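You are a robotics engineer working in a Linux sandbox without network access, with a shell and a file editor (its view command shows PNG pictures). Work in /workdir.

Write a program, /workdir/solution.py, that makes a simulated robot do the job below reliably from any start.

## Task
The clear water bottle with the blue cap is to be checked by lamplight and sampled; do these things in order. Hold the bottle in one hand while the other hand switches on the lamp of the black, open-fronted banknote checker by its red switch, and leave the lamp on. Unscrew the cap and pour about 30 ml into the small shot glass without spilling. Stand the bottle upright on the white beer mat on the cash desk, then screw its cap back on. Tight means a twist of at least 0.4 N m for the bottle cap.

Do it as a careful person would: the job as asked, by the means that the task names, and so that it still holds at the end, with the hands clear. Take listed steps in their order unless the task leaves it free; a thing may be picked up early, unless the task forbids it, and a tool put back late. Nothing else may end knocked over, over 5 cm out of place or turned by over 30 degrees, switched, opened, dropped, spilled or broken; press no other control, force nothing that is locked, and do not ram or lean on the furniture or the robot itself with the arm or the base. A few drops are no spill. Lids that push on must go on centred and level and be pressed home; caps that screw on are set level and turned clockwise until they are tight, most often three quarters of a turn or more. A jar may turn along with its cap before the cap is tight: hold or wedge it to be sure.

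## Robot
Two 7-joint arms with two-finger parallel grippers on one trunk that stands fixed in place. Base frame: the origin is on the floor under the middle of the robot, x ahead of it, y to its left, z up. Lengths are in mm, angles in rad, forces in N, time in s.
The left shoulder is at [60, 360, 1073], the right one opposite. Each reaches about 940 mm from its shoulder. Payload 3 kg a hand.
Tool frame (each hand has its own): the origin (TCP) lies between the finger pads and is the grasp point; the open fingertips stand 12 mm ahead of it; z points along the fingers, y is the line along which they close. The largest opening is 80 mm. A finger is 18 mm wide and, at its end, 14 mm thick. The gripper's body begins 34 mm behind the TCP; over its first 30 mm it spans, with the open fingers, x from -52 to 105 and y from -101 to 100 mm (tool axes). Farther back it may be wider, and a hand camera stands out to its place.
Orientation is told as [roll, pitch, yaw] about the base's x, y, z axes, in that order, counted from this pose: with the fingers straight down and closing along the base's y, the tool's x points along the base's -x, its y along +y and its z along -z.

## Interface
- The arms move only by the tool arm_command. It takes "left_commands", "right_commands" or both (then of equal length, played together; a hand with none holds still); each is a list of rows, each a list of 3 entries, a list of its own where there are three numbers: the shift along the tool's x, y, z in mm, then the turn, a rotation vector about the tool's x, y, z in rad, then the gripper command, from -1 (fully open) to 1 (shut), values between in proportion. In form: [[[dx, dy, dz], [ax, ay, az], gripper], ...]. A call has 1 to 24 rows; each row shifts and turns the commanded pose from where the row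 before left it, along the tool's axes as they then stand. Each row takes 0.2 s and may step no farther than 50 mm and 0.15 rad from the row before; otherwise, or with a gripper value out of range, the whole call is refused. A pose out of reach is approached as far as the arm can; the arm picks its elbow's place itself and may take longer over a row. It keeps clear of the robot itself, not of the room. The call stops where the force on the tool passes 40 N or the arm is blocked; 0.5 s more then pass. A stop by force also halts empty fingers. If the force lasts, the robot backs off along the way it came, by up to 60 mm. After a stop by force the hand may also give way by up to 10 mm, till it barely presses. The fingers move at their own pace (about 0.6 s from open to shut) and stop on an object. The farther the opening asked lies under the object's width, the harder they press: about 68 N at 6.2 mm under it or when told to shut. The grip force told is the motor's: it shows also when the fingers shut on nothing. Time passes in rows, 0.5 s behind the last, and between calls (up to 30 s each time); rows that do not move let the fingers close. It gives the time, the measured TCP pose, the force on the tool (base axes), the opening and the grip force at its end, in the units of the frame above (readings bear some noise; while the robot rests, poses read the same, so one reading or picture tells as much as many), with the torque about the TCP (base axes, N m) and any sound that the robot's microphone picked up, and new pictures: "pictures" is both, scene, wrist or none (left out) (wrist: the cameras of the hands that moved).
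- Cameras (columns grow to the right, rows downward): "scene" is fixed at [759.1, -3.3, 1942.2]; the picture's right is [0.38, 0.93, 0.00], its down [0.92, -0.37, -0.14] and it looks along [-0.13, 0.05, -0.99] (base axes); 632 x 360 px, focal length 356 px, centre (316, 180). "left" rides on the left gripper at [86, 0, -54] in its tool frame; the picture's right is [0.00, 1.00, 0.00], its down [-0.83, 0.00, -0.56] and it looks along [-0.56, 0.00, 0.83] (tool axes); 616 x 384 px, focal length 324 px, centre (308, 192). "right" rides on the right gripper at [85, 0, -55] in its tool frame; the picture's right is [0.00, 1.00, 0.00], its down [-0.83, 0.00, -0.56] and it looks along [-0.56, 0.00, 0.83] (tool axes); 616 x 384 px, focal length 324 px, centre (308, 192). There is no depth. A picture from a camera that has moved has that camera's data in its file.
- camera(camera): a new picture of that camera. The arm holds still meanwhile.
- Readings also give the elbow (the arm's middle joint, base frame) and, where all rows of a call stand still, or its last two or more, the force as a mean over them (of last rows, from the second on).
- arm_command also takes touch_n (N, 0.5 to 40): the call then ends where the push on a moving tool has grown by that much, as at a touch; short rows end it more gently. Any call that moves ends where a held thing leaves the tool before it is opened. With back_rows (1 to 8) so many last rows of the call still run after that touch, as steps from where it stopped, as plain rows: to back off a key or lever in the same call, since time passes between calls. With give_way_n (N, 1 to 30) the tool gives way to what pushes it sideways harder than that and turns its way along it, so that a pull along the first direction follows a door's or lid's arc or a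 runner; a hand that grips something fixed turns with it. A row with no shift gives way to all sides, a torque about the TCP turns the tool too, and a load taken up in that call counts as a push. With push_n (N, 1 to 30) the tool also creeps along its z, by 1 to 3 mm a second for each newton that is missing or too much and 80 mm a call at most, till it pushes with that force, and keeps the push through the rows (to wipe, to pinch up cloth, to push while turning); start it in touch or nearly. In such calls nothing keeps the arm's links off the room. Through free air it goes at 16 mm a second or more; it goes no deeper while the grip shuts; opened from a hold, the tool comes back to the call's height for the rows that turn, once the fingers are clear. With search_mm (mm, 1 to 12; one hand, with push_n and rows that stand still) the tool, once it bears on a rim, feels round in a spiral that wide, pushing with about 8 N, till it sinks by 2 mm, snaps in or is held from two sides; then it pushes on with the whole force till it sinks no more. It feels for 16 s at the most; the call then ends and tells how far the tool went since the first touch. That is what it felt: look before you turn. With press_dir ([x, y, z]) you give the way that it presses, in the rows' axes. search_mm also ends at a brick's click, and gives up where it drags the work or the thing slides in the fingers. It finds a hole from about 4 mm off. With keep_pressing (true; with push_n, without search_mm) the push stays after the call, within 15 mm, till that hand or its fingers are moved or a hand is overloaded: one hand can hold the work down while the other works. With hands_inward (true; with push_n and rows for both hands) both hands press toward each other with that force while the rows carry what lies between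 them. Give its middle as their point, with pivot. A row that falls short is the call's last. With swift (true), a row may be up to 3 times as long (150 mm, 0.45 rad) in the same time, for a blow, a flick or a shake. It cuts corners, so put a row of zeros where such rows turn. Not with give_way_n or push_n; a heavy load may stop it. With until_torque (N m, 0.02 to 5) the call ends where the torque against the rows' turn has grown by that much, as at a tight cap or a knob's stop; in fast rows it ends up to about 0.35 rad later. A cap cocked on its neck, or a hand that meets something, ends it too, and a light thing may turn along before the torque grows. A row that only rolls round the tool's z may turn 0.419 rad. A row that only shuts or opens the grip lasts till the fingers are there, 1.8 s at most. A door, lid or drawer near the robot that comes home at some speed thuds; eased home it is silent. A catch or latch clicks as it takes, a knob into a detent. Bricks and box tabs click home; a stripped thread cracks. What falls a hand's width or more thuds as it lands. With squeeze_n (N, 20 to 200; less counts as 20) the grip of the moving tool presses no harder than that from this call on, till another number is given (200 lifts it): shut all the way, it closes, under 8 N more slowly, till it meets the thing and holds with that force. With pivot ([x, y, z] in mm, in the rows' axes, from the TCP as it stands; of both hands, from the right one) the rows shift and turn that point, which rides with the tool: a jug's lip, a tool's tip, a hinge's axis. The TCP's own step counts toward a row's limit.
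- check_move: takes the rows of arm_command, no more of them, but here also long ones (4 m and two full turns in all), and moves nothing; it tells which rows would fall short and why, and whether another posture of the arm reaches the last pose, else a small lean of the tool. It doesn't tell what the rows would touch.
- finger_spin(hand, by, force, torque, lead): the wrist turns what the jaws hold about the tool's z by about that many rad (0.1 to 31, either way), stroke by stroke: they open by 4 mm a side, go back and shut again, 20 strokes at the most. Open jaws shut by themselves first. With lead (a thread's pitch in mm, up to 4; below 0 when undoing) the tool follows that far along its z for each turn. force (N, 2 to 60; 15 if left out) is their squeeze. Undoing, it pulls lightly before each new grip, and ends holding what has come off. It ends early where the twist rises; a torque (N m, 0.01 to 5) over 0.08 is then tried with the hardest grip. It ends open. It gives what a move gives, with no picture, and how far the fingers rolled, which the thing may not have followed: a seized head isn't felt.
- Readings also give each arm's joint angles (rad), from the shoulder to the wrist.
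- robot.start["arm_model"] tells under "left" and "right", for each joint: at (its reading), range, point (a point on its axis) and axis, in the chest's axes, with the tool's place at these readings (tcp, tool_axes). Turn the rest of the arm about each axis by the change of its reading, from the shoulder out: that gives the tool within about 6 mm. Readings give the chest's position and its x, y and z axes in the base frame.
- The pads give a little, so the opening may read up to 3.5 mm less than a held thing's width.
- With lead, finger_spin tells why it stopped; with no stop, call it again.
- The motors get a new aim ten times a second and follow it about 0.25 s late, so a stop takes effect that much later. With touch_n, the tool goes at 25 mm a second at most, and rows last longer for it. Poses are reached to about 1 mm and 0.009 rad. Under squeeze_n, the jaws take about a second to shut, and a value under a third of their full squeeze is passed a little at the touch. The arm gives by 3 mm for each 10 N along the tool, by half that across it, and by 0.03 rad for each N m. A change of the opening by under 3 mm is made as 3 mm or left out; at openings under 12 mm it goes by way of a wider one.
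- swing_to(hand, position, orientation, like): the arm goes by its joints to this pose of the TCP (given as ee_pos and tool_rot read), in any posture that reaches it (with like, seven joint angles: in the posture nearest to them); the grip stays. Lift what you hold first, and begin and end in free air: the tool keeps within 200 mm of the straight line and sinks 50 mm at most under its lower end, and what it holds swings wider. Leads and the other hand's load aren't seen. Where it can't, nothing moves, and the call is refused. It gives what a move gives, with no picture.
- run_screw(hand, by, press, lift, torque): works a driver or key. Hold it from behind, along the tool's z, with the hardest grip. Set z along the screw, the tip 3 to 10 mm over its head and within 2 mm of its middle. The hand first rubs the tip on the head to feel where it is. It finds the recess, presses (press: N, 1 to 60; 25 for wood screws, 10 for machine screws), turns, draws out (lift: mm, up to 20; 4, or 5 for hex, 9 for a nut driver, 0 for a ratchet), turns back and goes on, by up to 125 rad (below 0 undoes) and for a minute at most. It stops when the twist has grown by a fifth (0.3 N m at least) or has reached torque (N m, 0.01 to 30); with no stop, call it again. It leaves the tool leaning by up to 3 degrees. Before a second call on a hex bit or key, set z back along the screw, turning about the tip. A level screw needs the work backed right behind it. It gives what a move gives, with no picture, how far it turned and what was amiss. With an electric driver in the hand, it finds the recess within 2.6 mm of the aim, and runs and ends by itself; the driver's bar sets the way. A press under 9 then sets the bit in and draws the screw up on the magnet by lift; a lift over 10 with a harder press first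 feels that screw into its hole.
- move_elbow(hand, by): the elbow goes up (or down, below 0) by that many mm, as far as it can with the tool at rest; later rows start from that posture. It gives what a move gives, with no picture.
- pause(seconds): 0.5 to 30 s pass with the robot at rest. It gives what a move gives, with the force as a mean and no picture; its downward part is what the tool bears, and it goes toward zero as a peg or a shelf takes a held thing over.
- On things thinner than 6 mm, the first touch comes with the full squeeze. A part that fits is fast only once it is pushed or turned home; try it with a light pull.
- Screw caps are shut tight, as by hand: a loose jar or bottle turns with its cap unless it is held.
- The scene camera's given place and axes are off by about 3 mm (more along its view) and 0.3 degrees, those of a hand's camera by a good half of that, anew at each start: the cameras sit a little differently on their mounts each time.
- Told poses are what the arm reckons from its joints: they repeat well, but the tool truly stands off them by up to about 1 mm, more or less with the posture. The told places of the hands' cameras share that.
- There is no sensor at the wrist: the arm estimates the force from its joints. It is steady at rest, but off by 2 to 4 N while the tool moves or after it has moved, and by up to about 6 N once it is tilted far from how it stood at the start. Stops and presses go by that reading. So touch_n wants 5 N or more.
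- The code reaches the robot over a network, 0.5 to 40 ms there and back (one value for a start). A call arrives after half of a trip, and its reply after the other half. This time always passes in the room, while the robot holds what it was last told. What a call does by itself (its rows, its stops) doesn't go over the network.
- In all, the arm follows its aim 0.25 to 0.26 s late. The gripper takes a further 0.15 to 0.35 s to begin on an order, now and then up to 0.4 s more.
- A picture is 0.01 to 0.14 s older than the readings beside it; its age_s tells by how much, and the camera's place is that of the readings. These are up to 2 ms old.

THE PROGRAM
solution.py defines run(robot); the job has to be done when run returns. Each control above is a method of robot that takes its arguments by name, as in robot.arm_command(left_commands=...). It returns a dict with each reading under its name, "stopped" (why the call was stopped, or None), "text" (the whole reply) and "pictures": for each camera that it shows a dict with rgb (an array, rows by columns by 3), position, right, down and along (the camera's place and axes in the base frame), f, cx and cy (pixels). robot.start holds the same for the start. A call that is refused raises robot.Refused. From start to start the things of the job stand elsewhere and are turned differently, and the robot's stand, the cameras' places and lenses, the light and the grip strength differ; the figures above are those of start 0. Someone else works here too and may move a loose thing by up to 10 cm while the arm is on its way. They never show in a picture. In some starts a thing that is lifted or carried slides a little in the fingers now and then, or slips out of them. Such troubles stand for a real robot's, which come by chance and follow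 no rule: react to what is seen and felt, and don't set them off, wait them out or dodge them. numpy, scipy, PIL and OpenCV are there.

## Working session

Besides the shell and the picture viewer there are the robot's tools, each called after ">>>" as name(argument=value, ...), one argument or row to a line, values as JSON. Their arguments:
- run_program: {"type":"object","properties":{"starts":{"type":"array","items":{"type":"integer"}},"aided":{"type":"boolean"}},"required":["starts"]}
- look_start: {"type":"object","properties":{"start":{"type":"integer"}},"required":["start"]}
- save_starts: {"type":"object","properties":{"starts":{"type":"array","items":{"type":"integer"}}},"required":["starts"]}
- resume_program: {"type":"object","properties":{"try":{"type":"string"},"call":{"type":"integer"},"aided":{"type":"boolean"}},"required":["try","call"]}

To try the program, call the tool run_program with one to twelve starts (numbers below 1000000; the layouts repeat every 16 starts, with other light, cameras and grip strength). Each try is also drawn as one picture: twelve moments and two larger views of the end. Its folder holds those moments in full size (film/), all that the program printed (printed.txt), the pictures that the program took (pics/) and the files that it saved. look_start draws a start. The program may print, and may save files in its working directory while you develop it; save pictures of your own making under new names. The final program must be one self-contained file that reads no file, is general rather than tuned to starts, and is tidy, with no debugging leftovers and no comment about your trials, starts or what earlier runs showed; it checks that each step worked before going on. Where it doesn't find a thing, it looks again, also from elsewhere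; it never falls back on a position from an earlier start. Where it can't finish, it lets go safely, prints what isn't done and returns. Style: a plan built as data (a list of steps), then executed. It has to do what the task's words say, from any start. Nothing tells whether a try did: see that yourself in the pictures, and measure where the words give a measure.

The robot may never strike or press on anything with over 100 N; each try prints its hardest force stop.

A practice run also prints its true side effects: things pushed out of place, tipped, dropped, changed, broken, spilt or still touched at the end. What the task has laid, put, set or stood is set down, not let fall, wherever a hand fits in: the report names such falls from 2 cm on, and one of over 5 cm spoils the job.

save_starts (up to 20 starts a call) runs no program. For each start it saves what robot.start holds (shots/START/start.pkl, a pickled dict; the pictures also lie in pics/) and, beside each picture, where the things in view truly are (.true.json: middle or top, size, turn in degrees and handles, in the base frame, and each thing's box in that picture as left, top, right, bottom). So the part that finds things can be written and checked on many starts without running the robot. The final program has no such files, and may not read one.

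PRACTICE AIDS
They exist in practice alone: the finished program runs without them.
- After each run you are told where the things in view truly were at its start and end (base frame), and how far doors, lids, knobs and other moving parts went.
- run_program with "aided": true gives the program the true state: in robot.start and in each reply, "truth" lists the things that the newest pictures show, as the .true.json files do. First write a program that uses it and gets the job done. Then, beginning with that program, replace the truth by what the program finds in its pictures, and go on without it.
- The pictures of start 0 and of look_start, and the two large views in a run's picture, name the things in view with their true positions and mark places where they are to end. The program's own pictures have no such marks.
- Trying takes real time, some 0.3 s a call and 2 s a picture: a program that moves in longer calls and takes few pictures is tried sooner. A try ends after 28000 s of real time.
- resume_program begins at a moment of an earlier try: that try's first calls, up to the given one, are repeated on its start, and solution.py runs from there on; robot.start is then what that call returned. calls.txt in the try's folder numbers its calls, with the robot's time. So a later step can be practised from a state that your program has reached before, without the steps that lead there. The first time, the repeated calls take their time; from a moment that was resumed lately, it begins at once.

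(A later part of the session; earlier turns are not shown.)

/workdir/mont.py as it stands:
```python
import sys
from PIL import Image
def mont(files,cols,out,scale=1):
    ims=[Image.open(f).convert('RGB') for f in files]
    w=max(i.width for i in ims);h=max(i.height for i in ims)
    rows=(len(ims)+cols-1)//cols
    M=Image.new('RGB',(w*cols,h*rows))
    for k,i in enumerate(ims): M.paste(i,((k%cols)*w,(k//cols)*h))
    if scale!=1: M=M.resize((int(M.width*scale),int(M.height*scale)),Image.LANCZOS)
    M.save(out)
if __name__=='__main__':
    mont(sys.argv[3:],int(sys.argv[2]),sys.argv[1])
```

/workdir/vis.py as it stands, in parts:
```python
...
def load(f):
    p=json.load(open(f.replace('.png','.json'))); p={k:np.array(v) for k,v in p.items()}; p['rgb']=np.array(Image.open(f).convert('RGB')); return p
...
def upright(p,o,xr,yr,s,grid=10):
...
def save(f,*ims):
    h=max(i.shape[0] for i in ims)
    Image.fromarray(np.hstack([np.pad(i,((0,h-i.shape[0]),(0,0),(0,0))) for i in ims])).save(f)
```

```bash
cd /workdir && cat > t6.py <<'E'
from vis import *
def P(f): return pickle.load(open('runs/'+f+'.pkl','rb'))[0]
fs=['003_start0/c1','003_start0/c2','003_start0/s1','004_start0/u1','004_start0/u2','002_start2/l1','002_start2/l2','002_start2/r1','002_start2/r3']
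ims=[P(f)['rgb'] for f in fs]
M=np.vstack([np.hstack(ims[i:i+3]) for i in (0,3,6)])
Image.fromarray(M).save('v/m1.png')
for f in fs: p=P(f); print(f,np.round(p['position']),np.round(p['along'],2))
E
python3 t6.py
```

```text
003_start0/c1 [ 549.  -16. 1299.] [ 0.49  0.28 -0.83]
003_start0/c2 [ 547.  -13. 1233.] [ 0.49  0.28 -0.83]
003_start0/s1 [ 850. -118.  957.] [0.98 0.17 0.04]
004_start0/u1 [ 661.  105. 1267.] [-0.26 -0.5  -0.83]
004_start0/u2 [ 661.  105. 1291.] [-0.26 -0.5  -0.83]
002_start2/l1 [ 462.  352. 1049.] [ 0.98 -0.17 -0.09]
002_start2/l2 [ 482.  182. 1078.] [ 0.92  0.34 -0.18]
002_start2/r1 [ 717. -114. 1199.] [ 0.72  0.   -0.7 ]
002_start2/r3 [ 476. -230. 1037.] [ 0.64  0.64 -0.42]
```

View /workdir/v/m1.png

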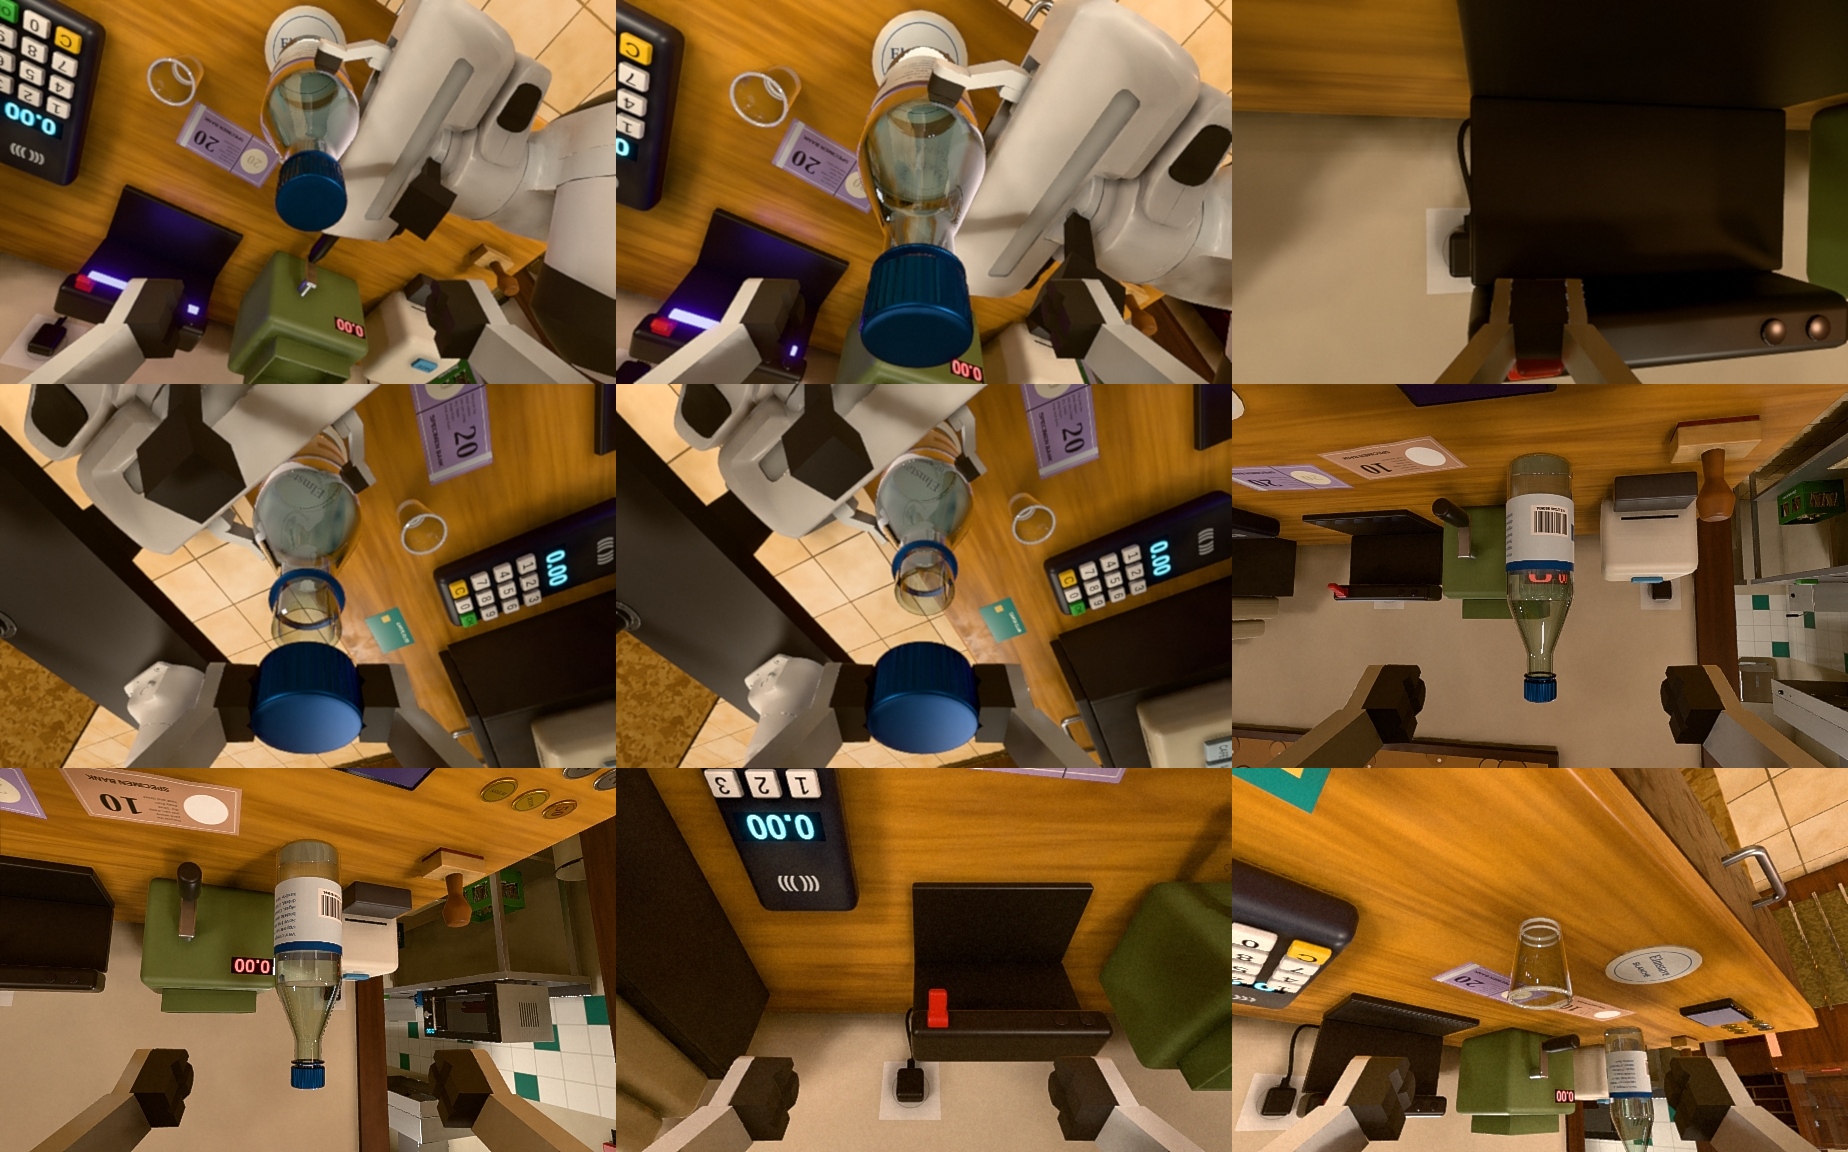

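```bash
cd /workdir && ls runs/003_start0/pics runs/007_start0/pics | head -60; python3 -c "
from mont import mont
import glob
fs=sorted(glob.glob('runs/003_start0/pics/*left.png'))
print(fs); mont(fs[-2:],2,'v/m2.png',1.4)"
```

```text
runs/003_start0/pics:
000_left.json
000_left.png
000_right.json
000_right.png
000_scene.json
000_scene.png
003_left.json
003_left.png
007_left.json
007_left.png
014_right.json
014_right.png
016_right.json
016_right.png
019_right.json
019_right.png
022_scene.json
022_scene.png
024_right.json
024_right.png
026_right.json
026_right.png
029_right.json
029_right.png
037_right.json
037_right.png

runs/007_start0/pics:
104_right.json
104_right.png
108_right.json
108_right.png
110_right.json
110_right.png
111_right.json
111_right.png
114_right.json
114_right.png
115_right.json
115_right.png
117_right.json
117_right.png
118_right.json
118_right.png
120_right.json
120_right.png
121_right.json
121_right.png
124_right.json
124_right.png
125_right.json
125_right.png
127_right.json
127_right.png
128_right.json
128_right.png
['runs/003_start0/pics/000_left.png', 'runs/003_start0/pics/003_left.png', 'runs/003_start0/pics/007_left.png']
```

View /workdir/v/m2.png

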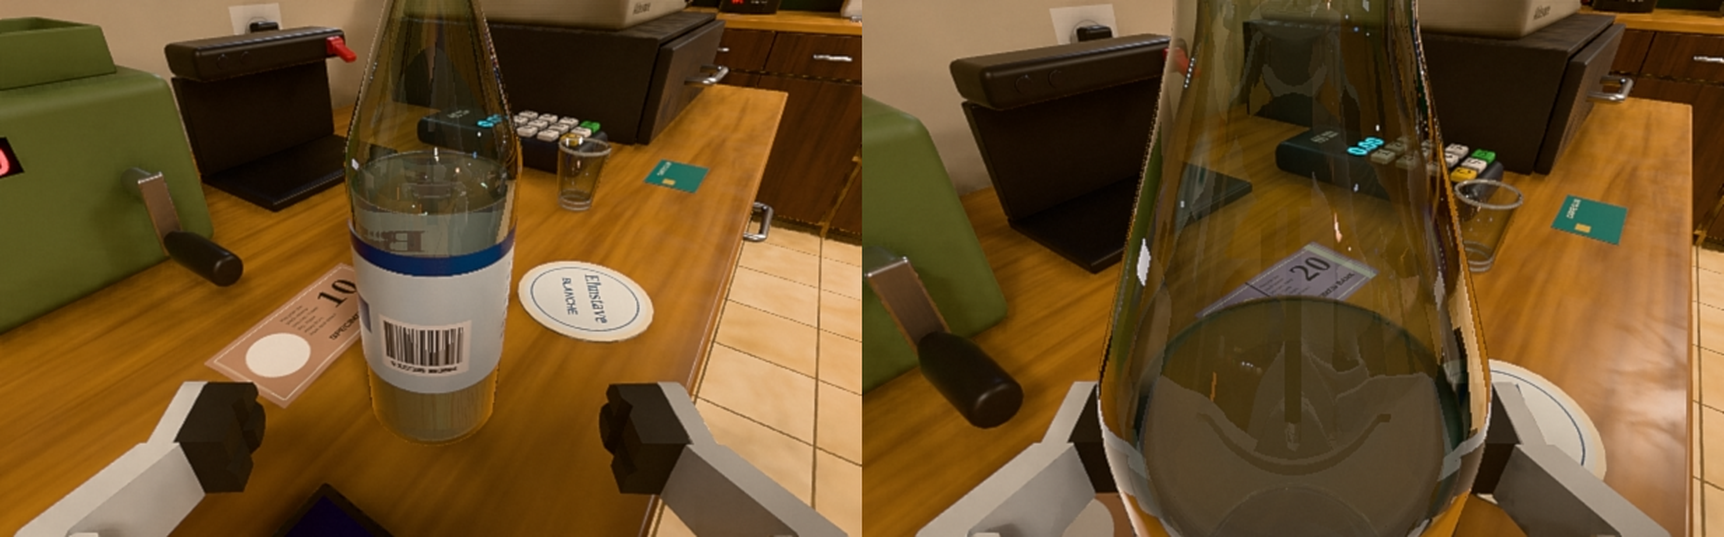

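```bash
cd /workdir
cat > p0_head.py <<'E'
"""Check a water bottle by lamplight, pour a 30 ml sample, and stand it on the mat with its cap tight.

The left hand holds the bottle throughout. The right hand works the lamp's switch and the cap, and its
camera watches the shot glass fill. Lengths are in mm, angles in degrees, places in the base frame.
"""
import cv2
import numpy as np
from scipy.optimize import least_squares
from scipy.spatial.transform import Rotation

DESK = 900.0
DESK_AREA = ((535, 900), (-400, 500))
UP = np.array([0.0, 0.0, 1.0])

# The bottle: radii, and heights over its base.
BOTTLE_R, BOTTLE_H = 34.0, 238.0
BAND_H, GRASP_H, RING_H, CAP_H = 111.0, 118.0, 220.0, 232.0
CAP_R, CAP_LENGTH = 16.5, 18.0

# The shot glass, the mat and the lamp's lever.
GLASS_H, RIM_R, FOOT_R = 60.0, 22.3, 16.0
MAT_R, MAT_TOP = 45.0, DESK + 2
LEVER_Z = DESK + 121


def unit(v):
    return np.asarray(v, float) / np.linalg.norm(v)


def heading(azimuth):
    return np.array([np.cos(np.radians(azimuth)), np.sin(np.radians(azimuth)), 0.0])


def azimuth_of(v):
    return float(np.degrees(np.arctan2(v[1], v[0])))


def at_height(p, z):
    return np.array([p[0], p[1], z], float)


def gap(a, b):
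    """The distance between two places, seen from above."""
    return float(np.hypot(a[0] - b[0], a[1] - b[1]))


def turn(axis, degrees):
    return Rotation.from_rotvec(unit(axis) * np.radians(degrees)).as_matrix()


def circle(radius, count=48, axis=UP):
    """Points of a circle about the origin."""
    a = unit(np.cross(axis, np.eye(3)[np.argmin(np.abs(axis))]))
    angles = np.arange(count)[:, None] * 2 * np.pi / count
    return radius * (np.cos(angles) * a + np.sin(angles) * np.cross(axis, a))


def cylinder(radius, length, axis=UP):
    rim = circle(radius, 72, axis)
    return np.vstack([rim - axis * length / 2, rim + axis * length / 2])
E
cat > p1_vision.py <<'E'


class View:
    """A picture with its camera, and the colour measures that pick out the things of the job."""

    def __init__(self, picture):
        self.rgb = np.asarray(picture["rgb"], np.float32)
        self.position = np.asarray(picture["position"], float)
        self.axes = np.array([picture["right"], picture["down"], picture["along"]], float)
        self.f = float(picture["f"])
        self.centre = np.array([picture["cx"], picture["cy"]], float) - 0.5
        self.log = np.log(cv2.GaussianBlur(self.rgb, (0, 0), 0.6) + 8)

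    def project(self, points):
        q = (np.asarray(points, float) - self.position) @ self.axes.T
        return self.centre + self.f * q[..., :2] / np.maximum(q[..., 2:], 1e-3)

    def on_level(self, pixel, z):
        """Where a pixel's ray meets the height z."""
        ray = np.append((np.asarray(pixel) - self.centre) / self.f, 1) @ self.axes
        return self.position + ray * (z - self.position[2]) / min(ray[2], -1e-3)

    def sample(self, image, points):
        """The image's values at a table of points; NaN outside the picture."""
        uv = self.project(points).astype(np.float32)
        return cv2.remap(image, uv[..., 0], uv[..., 1], cv2.INTER_LINEAR, borderValue=(np.nan,) * 4)

    def blue(self):
        r, g, b = cv2.split(self.log)
        return (g - r > 0.1) & (b - r > 0.5) & (b - g > 0.1)

    def red(self):
        r, g, b = cv2.split(self.log)
        return (r - g > 1.0) & (r - b > 1.0) & (r > 3.9)

    def pale(self):
        return np.ascontiguousarray(self.log.min(axis=2))


def blobs(mask, least=6):
    """The pixels (column, row) of each connected patch of a mask."""
    count, labels, stats, _ = cv2.connectedComponentsWithStats(mask.astype(np.uint8))
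    return [np.argwhere(labels == k)[:, ::-1].astype(float) for k in range(1, count) if stats[k, 4] >= least]


def outline_area(pixels):
    return cv2.contourArea(cv2.convexHull(np.asarray(pixels, np.float32)))


def on_desk(p):
    return all(low <= c <= high for c, (low, high) in zip(p, DESK_AREA))


def best_circle(views, score, z, near=None, reach=130):
    """The centre at height z where a circle score, summed over the views, is highest; and its mean there."""
    (x0, x1), (y0, y1) = DESK_AREA if near is None else [(c - reach, c + reach) for c in near[:2]]
    for step in (2.5, 0.5):
        grid = np.stack(np.meshgrid(np.arange(x0, x1, step), np.arange(y0, y1, step), [z]), -1).reshape(-1, 3)
        scores = np.array([np.concatenate([score(view, grid[k:k + 30000]) for k in range(0, len(grid), 30000)])
                           for view in views])
        k = np.argmax(np.maximum(scores, 0).sum(axis=0))
        (x0, x1), (y0, y1) = [(c - 4, c + 4) for c in grid[k, :2]]
    return grid[k], scores[:, k]


def mat_score(view, centres):
    """The share of a circle of the mat's size that is white inside and darker outside."""
    pale = view.pale()
    d = max(1.5, np.linalg.norm(centres.mean(axis=0) - view.position) / view.f)
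    inner, outer = (view.sample(pale, centres[:, None] + circle(MAT_R + k * d, 32)) for k in (-1, 1))
    step = np.nan_to_num(np.tanh((inner - outer) / 0.8)) * (inner > 4.3)
    return step.mean(axis=1)


def rim_score(view, centres):
    """The share of a circle of the glass rim's size that shows as a thin pale line."""
    pale = view.pale()
    d = max(2.5, 1.6 * np.linalg.norm(centres.mean(axis=0) - view.position) / view.f)
    inner, line, outer = (view.sample(pale, centres[:, None] + circle(RIM_R + k * d, 32)) for k in (-1, 0, 1))
    return np.nan_to_num(np.tanh((line - np.maximum(inner, outer)) / 0.3)).clip(-0.3, 1).mean(axis=1)
E
cat > tv1.py <<'E'
import pickle,json,time,sys
exec(open('p0_head.py').read()+open('p1_vision.py').read())
np.set_printoptions(precision=2,suppress=True,linewidth=160)
for s in range(16):
    st=pickle.load(open(f'shots/{s}/start.pkl','rb'))
    T={}
    for c in ('scene','left','right'):
        for t in json.load(open(f'shots/{s}/pics/000_{c}.true.json'))['things']: T[t['name']]=np.array(t['centre'])
    V=[View(st['pictures'][c]) for c in ('scene','left','right')]
    t0=time.time()
    m,ms=best_circle(V,mat_score,MAT_TOP); g,gs=best_circle(V,rim_score,DESK+GLASS_H)
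    single=[best_circle([v],rim_score,DESK+GLASS_H) for v in V]
    print(s,'mat',(m-T['beer mat'])[:2],ms,'glass',(g-T['shot glass'])[:2],gs,[(round(gap(a,T['shot glass'])),round(float(b[0]),2)) for a,b in single],round(time.time()-t0,1))
E
python3 tv1.py
```

```text
0 mat [2.5 4. ] [0.36 0.55 0.48] glass [ 4. 10.] [ 0.98 -0.18 -0.19] [(11, 0.98), (5, 0.94), (2, 0.81)] 2.0
1 mat [-1.   0.5] [0.69 0.38 0.53] glass [1.5 1. ] [0.33 0.   0.87] [(2, 0.94), (277, 0.11), (2, 0.87)] 1.9
2 mat [ 3.  -1.5] [0.81 0.54 0.48] glass [ 2.  -0.5] [ 0.93 -0.03  0.85] [(3, 0.98), (3, 0.98), (2, 0.95)] 1.9
3 mat [3. 0.] [0.54 0.49 0.56] glass [4.  2.5] [ 0.02  0.89 -0.09] [(10, 0.95), (4, 0.9), (1, 0.89)] 2.0
4 mat [1.5 0.5] [0.87 0.51 0.51] glass [-1.5  1.5] [0.23 0.09 0.79] [(2, 0.95), (2, 0.95), (3, 0.86)] 2.0
5 mat [-3.   0.5] [0.8  0.54 0.5 ] glass [-0.5 -2. ] [-0.04  0.97  0.94] [(3, 0.55), (2, 0.97), (2, 0.94)] 2.0
6 mat [-2.  -2.5] [0.3  0.53 0.55] glass [ 1.  -1.5] [-0.17  0.57  0.67] [(11, 0.86), (3, 0.97), (2, 0.97)] 2.0
7 mat [-0.5 -3. ] [0.55 0.55 0.45] glass [-3.5 -7.5] [ 0.93  0.09 -0.18] [(9, 0.96), (5, 0.8), (1, 0.92)] 2.0
8 mat [ 1.  -2.5] [0.57 0.5  0.53] glass [0.  0.5] [-0.14  0.    0.93] [(6, 0.93), (290, 0.08), (0, 0.93)] 2.1
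9 mat [ 1.5 -3. ] [0.67 0.54 0.54] glass [ 1.5 -4. ] [ 0.91  0.   -0.11] [(4, 0.91), (385, 0.18), (0, 0.95)] 2.1
10 mat [1. 3.] [0.63 0.52 0.44] glass [-2.  6.] [ 0.64  0.73 -0.23] [(6, 0.96), (7, 0.93), (5, 0.71)] 2.0
11 mat [-3.  0.] [0.49 0.46 0.41] glass [ 0. -2.] [-0.14 -0.06  0.99] [(6, 0.95), (6, 0.87), (2, 0.99)] 2.0
12 mat [0. 1.] [0.61 0.52 0.54] glass [-2.  -0.5] [0.54 0.   0.95] [(2, 0.93), (318, 0.17), (2, 0.95)] 2.0
13 mat [-1.  0.] [0.54 0.48 0.56] glass [0.5 3. ] [0.23 0.   0.9 ] [(454, 0.45), (406, 0.11), (3, 0.97)] 2.1
14 mat [-3.5  0. ] [0.61 0.4  0.49] glass [-5.  3.] [ 0.97 -0.17 -0.12] [(6, 0.97), (4, 0.84), (1, 0.87)] 2.1
15 mat [ 2.5 -2.5] [0.74 0.5  0.55] glass [ 4.5 -1. ] [ 0.29 -0.14  0.84] [(6, 0.93), (3, 0.95), (5, 0.93)] 2.1
```

```bash
cd /workdir && cat > tv2.py <<'E'
import pickle,json,time,sys
exec(open('p0_head.py').read()+open('p1_vision.py').read())
np.set_printoptions(precision=2,suppress=True,linewidth=160)
def start(s):
    st=pickle.load(open(f'shots/{s}/start.pkl','rb')); T={}
    for c in ('scene','left','right'):
        for t in json.load(open(f'shots/{s}/pics/000_{c}.true.json'))['things']: T[t['name']]=np.array(t['centre'])
    return [View(st['pictures'][c]) for c in ('scene','left','right')],T
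if __name__=='__main__':
  for MAT_R in (46,47,48):
    o=[]
    for s in range(0,16,3):
        V,T=start(s); o.append([best_circle([v],mat_score,MAT_TOP,T['beer mat'],30)[1][0] for v in V])
    print(MAT_R,np.mean(o,0))
  MAT_R=47
  for s in range(16):
    V,T=start(s)
    single=[best_circle([v],mat_score,MAT_TOP) for v in V]
    print(s,[(round(gap(a,T['beer mat'])),round(float(b[0]),2)) for a,b in single])
    for v in V:
        o=[]
        for px in blobs(v.blue()):
            p=v.on_level(px.mean(0),DESK+230)
            if not on_desk(p): continue
            a=outline_area(v.project(p+cylinder(CAP_R,22)))
            if .3<len(px)/a<2.5:
                d=unit(at_height(v.position-p,0)); arc=circle(BOTTLE_R,48); arc=arc[arc@d>20]
                band=np.nanmean(v.sample(cv2.dilate(v.blue().astype(np.float32),np.ones((3,3))),(at_height(p,DESK+BAND_H)+arc)[None]))
                o.append((round(gap(p,T['bottle cap'])),round(len(px)/a,2),round(len(px)/max(1,outline_area(px)),2),round(float(band),2)))
        r=[]
        for px in blobs(v.red()):
            p=v.on_level(px.mean(0),LEVER_Z)
            if not(800<p[0]<1100 and -400<p[1]<400): continue
            mmpx=np.linalg.norm(p-v.position)/v.f
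            ring=np.nanmedian(v.sample(v.rgb.max(2),(p+circle(28))[None]))
            r.append((round(gap(p,T['note checker power switch'])),round(len(px)*mmpx**2),round(float(ring))))
        print('     cap',o,'sw',r)
E
python3 tv2.py 2>&1 | grep -v Warn
```

```text
46 [0.82 0.77 0.79]
47 [0.89 0.88 0.91]
48 [0.92 0.91 0.94]
0 [(12, 0.9), (3, 0.89), (3, 0.82)]
     cap [(12, 0.68, 1.13, 0.0)] sw [(11, 1098, 34)]
     cap [(3, 0.78, 1.05, 0.0)] sw [(371, 41, 89), (14, 423, 48)]
     cap [(2, 0.76, 0.98, 0.62)] sw [(362, 72, 91), (9, 1159, 26)]
1 [(2, 0.97), (4, 0.56), (1, 0.84)]
     cap [(3, 0.78, 1.08, 0.0), (393, 0.31, 0.51, 0.0)] sw [(5, 747, 30)]
     cap [(3, 0.79, 1.0, 0.0)] sw [(354, 19, 83), (367, 22, 83), (385, 19, 90), (375, 55, 89), (5, 1181, 86)]
     cap [] sw [(371, 283, 106), (10, 1130, 29)]
2 [(4, 0.93), (2, 0.93), (2, 0.9)]
     cap [(2, 0.59, 1.14, 0.0)] sw [(7, 1132, 32)]
     cap [(1, 0.67, 1.01, 0.87)] sw [(361, 23, 67), (364, 34, 64), (370, 28, 65), (376, 34, 70)]
     cap [] sw [(331, 39, 79), (338, 32, 78), (351, 37, 76), (362, 96, 77), (370, 34, 79), (351, 25, 82), (12, 1099, 25)]
3 [(9, 0.9), (4, 0.7), (0, 0.89)]
     cap [(357, 0.31, 1.16, 0.0), (7, 0.49, 1.18, 0.0)] sw [(16, 943, 37)]
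     cap [(6, 0.79, 1.0, 0.0)] sw [(375, 64, 105)]
     cap [(3, 0.73, 1.03, 0.05)] sw [(368, 392, 79), (7, 1012, 17)]
4 [(2, 0.95), (2, 0.91), (2, 0.86)]
     cap [(0, 0.59, 1.15, 0.0)] sw [(5, 832, 28)]
     cap [(2, 0.8, 1.01, 0.02)] sw [(348, 23, 81), (361, 27, 82), (368, 30, 81), (373, 24, 82), (380, 30, 83), (353, 20, 83)]
     cap [] sw [(354, 938, 100), (5, 1143, 24)]
5 [(4, 0.95), (2, 0.93), (2, 0.88)]
     cap [(3, 0.8, 1.09, 0.0)] sw [(2, 649, 38)]
     cap [(5, 0.75, 1.02, 0.44)] sw [(354, 42, 74), (380, 42, 73), (348, 31, 72), (360, 31, 74)]
     cap [(2, 0.76, 0.8, 0.93)] sw [(7, 1085, 26)]
6 [(10, 0.86), (3, 0.9), (2, 0.93)]
     cap [(10, 0.71, 1.08, 0.0)] sw [(5, 806, 33)]
     cap [(2, 0.79, 1.03, 0.0)] sw [(387, 29, 116), (371, 49, 98), (381, 25, 97)]
     cap [(4, 0.54, 1.0, 0.29)] sw [(360, 98, 89), (339, 30, 91), (352, 36, 90), (370, 37, 92), (11, 1024, 24)]
7 [(9, 0.96), (5, 0.93), (2, 0.88)]
     cap [(6, 0.49, 1.18, 0.0)] sw [(7, 878, 33)]
     cap [(2, 0.73, 1.04, 0.11)] sw [(364, 48, 67), (343, 21, 67), (4, 1147, 101)]
     cap [] sw [(10, 1122, 31)]
8 [(6, 0.89), (1, 0.86), (0, 0.93)]
     cap [(4, 0.78, 1.08, 0.0)] sw [(10, 837, 32), (361, 61, 82)]
     cap [(1, 0.8, 0.98, 0.0)] sw [(352, 14, 78), (365, 14, 77), (374, 50, 86), (6, 1220, 81)]
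     cap [] sw [(8, 1188, 23)]
9 [(4, 0.86), (4, 0.94), (0, 0.91)]
     cap [(1, 0.6, 1.13, 0.0)] sw [(6, 1086, 25)]
     cap [(5, 0.74, 1.0, 0.53)] sw [(341, 39, 92), (354, 66, 97), (370, 81, 97), (386, 30, 115), (348, 27, 94), (361, 24, 96), (380, 24, 99)]
     cap [] sw [(363, 66, 101), (7, 1084, 27)]
10 [(7, 0.91), (5, 0.84), (4, 0.72)]
     cap [(10, 0.61, 1.13, 0.0)] sw [(9, 1061, 34)]
     cap [(2, 0.65, 1.05, 0.42)] sw [(386, 30, 83)]
     cap [] sw [(362, 82, 81), (18, 1243, 28)]
11 [(7, 0.85), (5, 0.83), (4, 0.93)]
     cap [(4, 0.66, 1.08, 0.0)] sw [(3, 691, 45), (348, 60, 70), (375, 32, 93)]
     cap [(2, 0.75, 0.97, 0.0)] sw [(342, 26, 71), (362, 23, 74), (380, 54, 92), (12, 405, 111)]
     cap [] sw [(359, 101, 109), (336, 24, 85), (349, 25, 101), (5, 1024, 33)]
12 [(3, 0.89), (4, 0.96), (3, 0.94)]
     cap [(6, 0.49, 1.14, 0.0)] sw [(5, 1242, 32)]
     cap [(5, 0.8, 0.99, 0.3)] sw [(376, 92, 82), (392, 23, 94), (366, 25, 78), (385, 23, 91), (9, 1491, 105)]
     cap [] sw [(332, 64, 64), (338, 36, 69), (360, 139, 70), (376, 54, 93), (337, 41, 65), (350, 42, 68), (369, 44, 89), (350, 38, 65), (7, 1101, 25)]
13 [(5, 0.94), (5, 0.84), (3, 0.93)]
     cap [(4, 0.76, 1.07, 0.0)] sw [(7, 519, 38)]
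     cap [(4, 0.78, 1.02, 0.19)] sw [(361, 18, 89), (370, 69, 92)]
     cap [] sw [(341, 29, 87), (353, 34, 88), (364, 60, 90), (373, 36, 102), (9, 1034, 23)]
14 [(6, 0.92), (2, 0.47), (1, 0.86)]
     cap [(7, 0.6, 1.18, 0.0)] sw [(4, 1057, 22)]
     cap [(4, 0.82, 0.99, 0.0)] sw [(370, 72, 96), (387, 25, 119), (361, 19, 93), (380, 22, 97)]
     cap [] sw [(363, 99, 96), (9, 1097, 25)]
15 [(6, 0.92), (2, 0.88), (4, 0.93)]
     cap [(3, 0.62, 1.2, 0.0)] sw [(9, 1205, 27)]
     cap [(1, 0.76, 1.04, 0.0)] sw [(372, 71, 106), (9, 1045, 59)]
     cap [] sw [(360, 103, 83), (374, 176, 86), (15, 1030, 24)]
```

```bash
cd /workdir && cat > tv3.py <<'E'
import pickle,json,time,sys
from vis import load,save,upright
exec(open('p0_head.py').read()+open('p1_vision.py').read())
np.set_printoptions(precision=2,suppress=True,linewidth=160)
def P(f): return pickle.load(open('runs/'+f+'.pkl','rb'))
ims=[]
for f in ['003_start0/c1','004_start0/u1','004_start0/u2','002_start2/r1','007_start0/g0','007_start0/p4']:
    p,t,_=P(f); v=View(p); im=p['rgb'].copy()
    m=v.blue().astype(np.uint8); r=v.red().astype(np.uint8)
    im=cv2.resize(im,None,fx=1.5,fy=1.5,interpolation=cv2.INTER_CUBIC)
    for mm,c in((m,(0,255,0)),(r,(255,255,0))):
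        cs,_=cv2.findContours(cv2.resize(mm,None,fx=1.5,fy=1.5,interpolation=cv2.INTER_NEAREST),cv2.RETR_LIST,cv2.CHAIN_APPROX_NONE); cv2.drawContours(im,cs,-1,c,1)
    ims.append(im)
from PIL import Image
Image.fromarray(np.vstack([np.hstack(ims[i:i+2]) for i in(0,2,4)])).save('v/m3.png')
E
python3 tv3.py
```

```text
(no output)
```

View /workdir/v/m3.png

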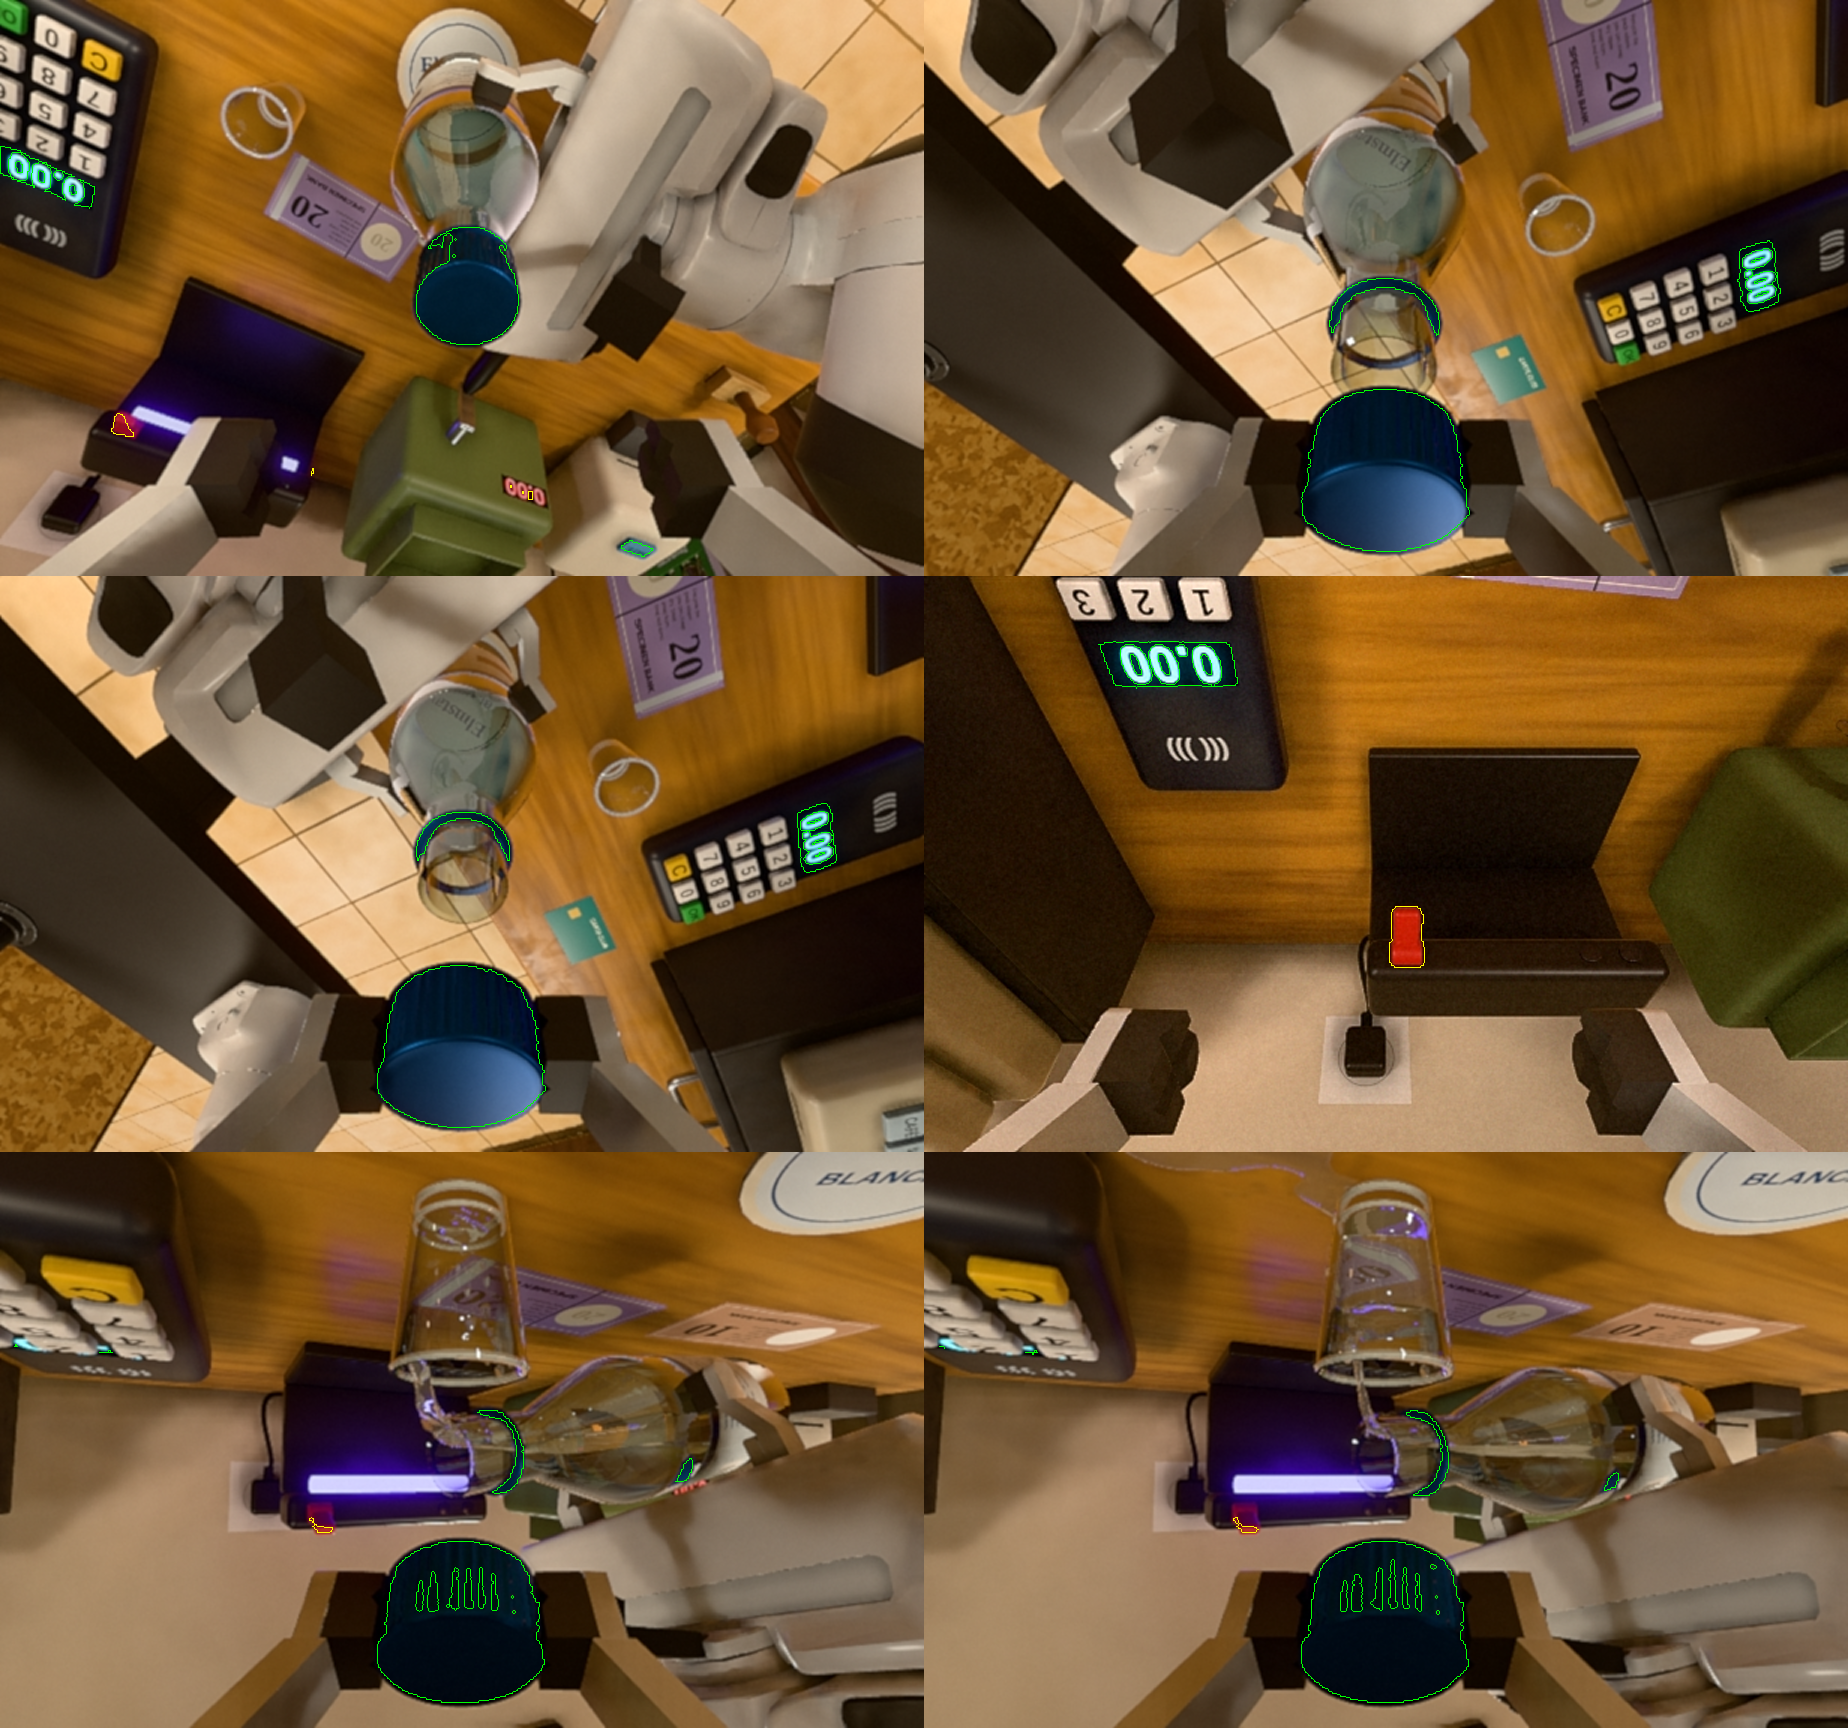

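```bash
cd /workdir && cat > tv4.py <<'E'
import pickle,numpy as np,cv2
from vis import *
def P(f): return pickle.load(open('runs/'+f+'.pkl','rb'))[0]
gl=np.array([698,-93,900.])
ref=upright(P('006_start0/g0'),gl,(-32,32),(-10,75),4,0).astype(np.float32)
rows=[[],[]]
ref=upright(P('007_start0/g0'),gl,(-32,32),(-10,75),4,0).astype(np.float32)
for n in ['g0','t0','p0','p1','p2','p3','p4','end2']:
    p=P('007_start0/'+n); a=upright(p,gl,(-32,32),(-10,75),4); b=upright(p,gl,(-32,32),(-10,75),4,0).astype(np.float32)
    d=np.log(b+10)-np.log(ref+10)
    rows[0].append(a); rows[1].append(np.clip(128+d*150,0,255).astype(np.uint8))
Image.fromarray(np.vstack([np.hstack(r) for r in rows])).save('v/m4.png')
print(p['position'])
E
python3 tv4.py
```

```text
[ 549.4 -161.2  995.8]
```

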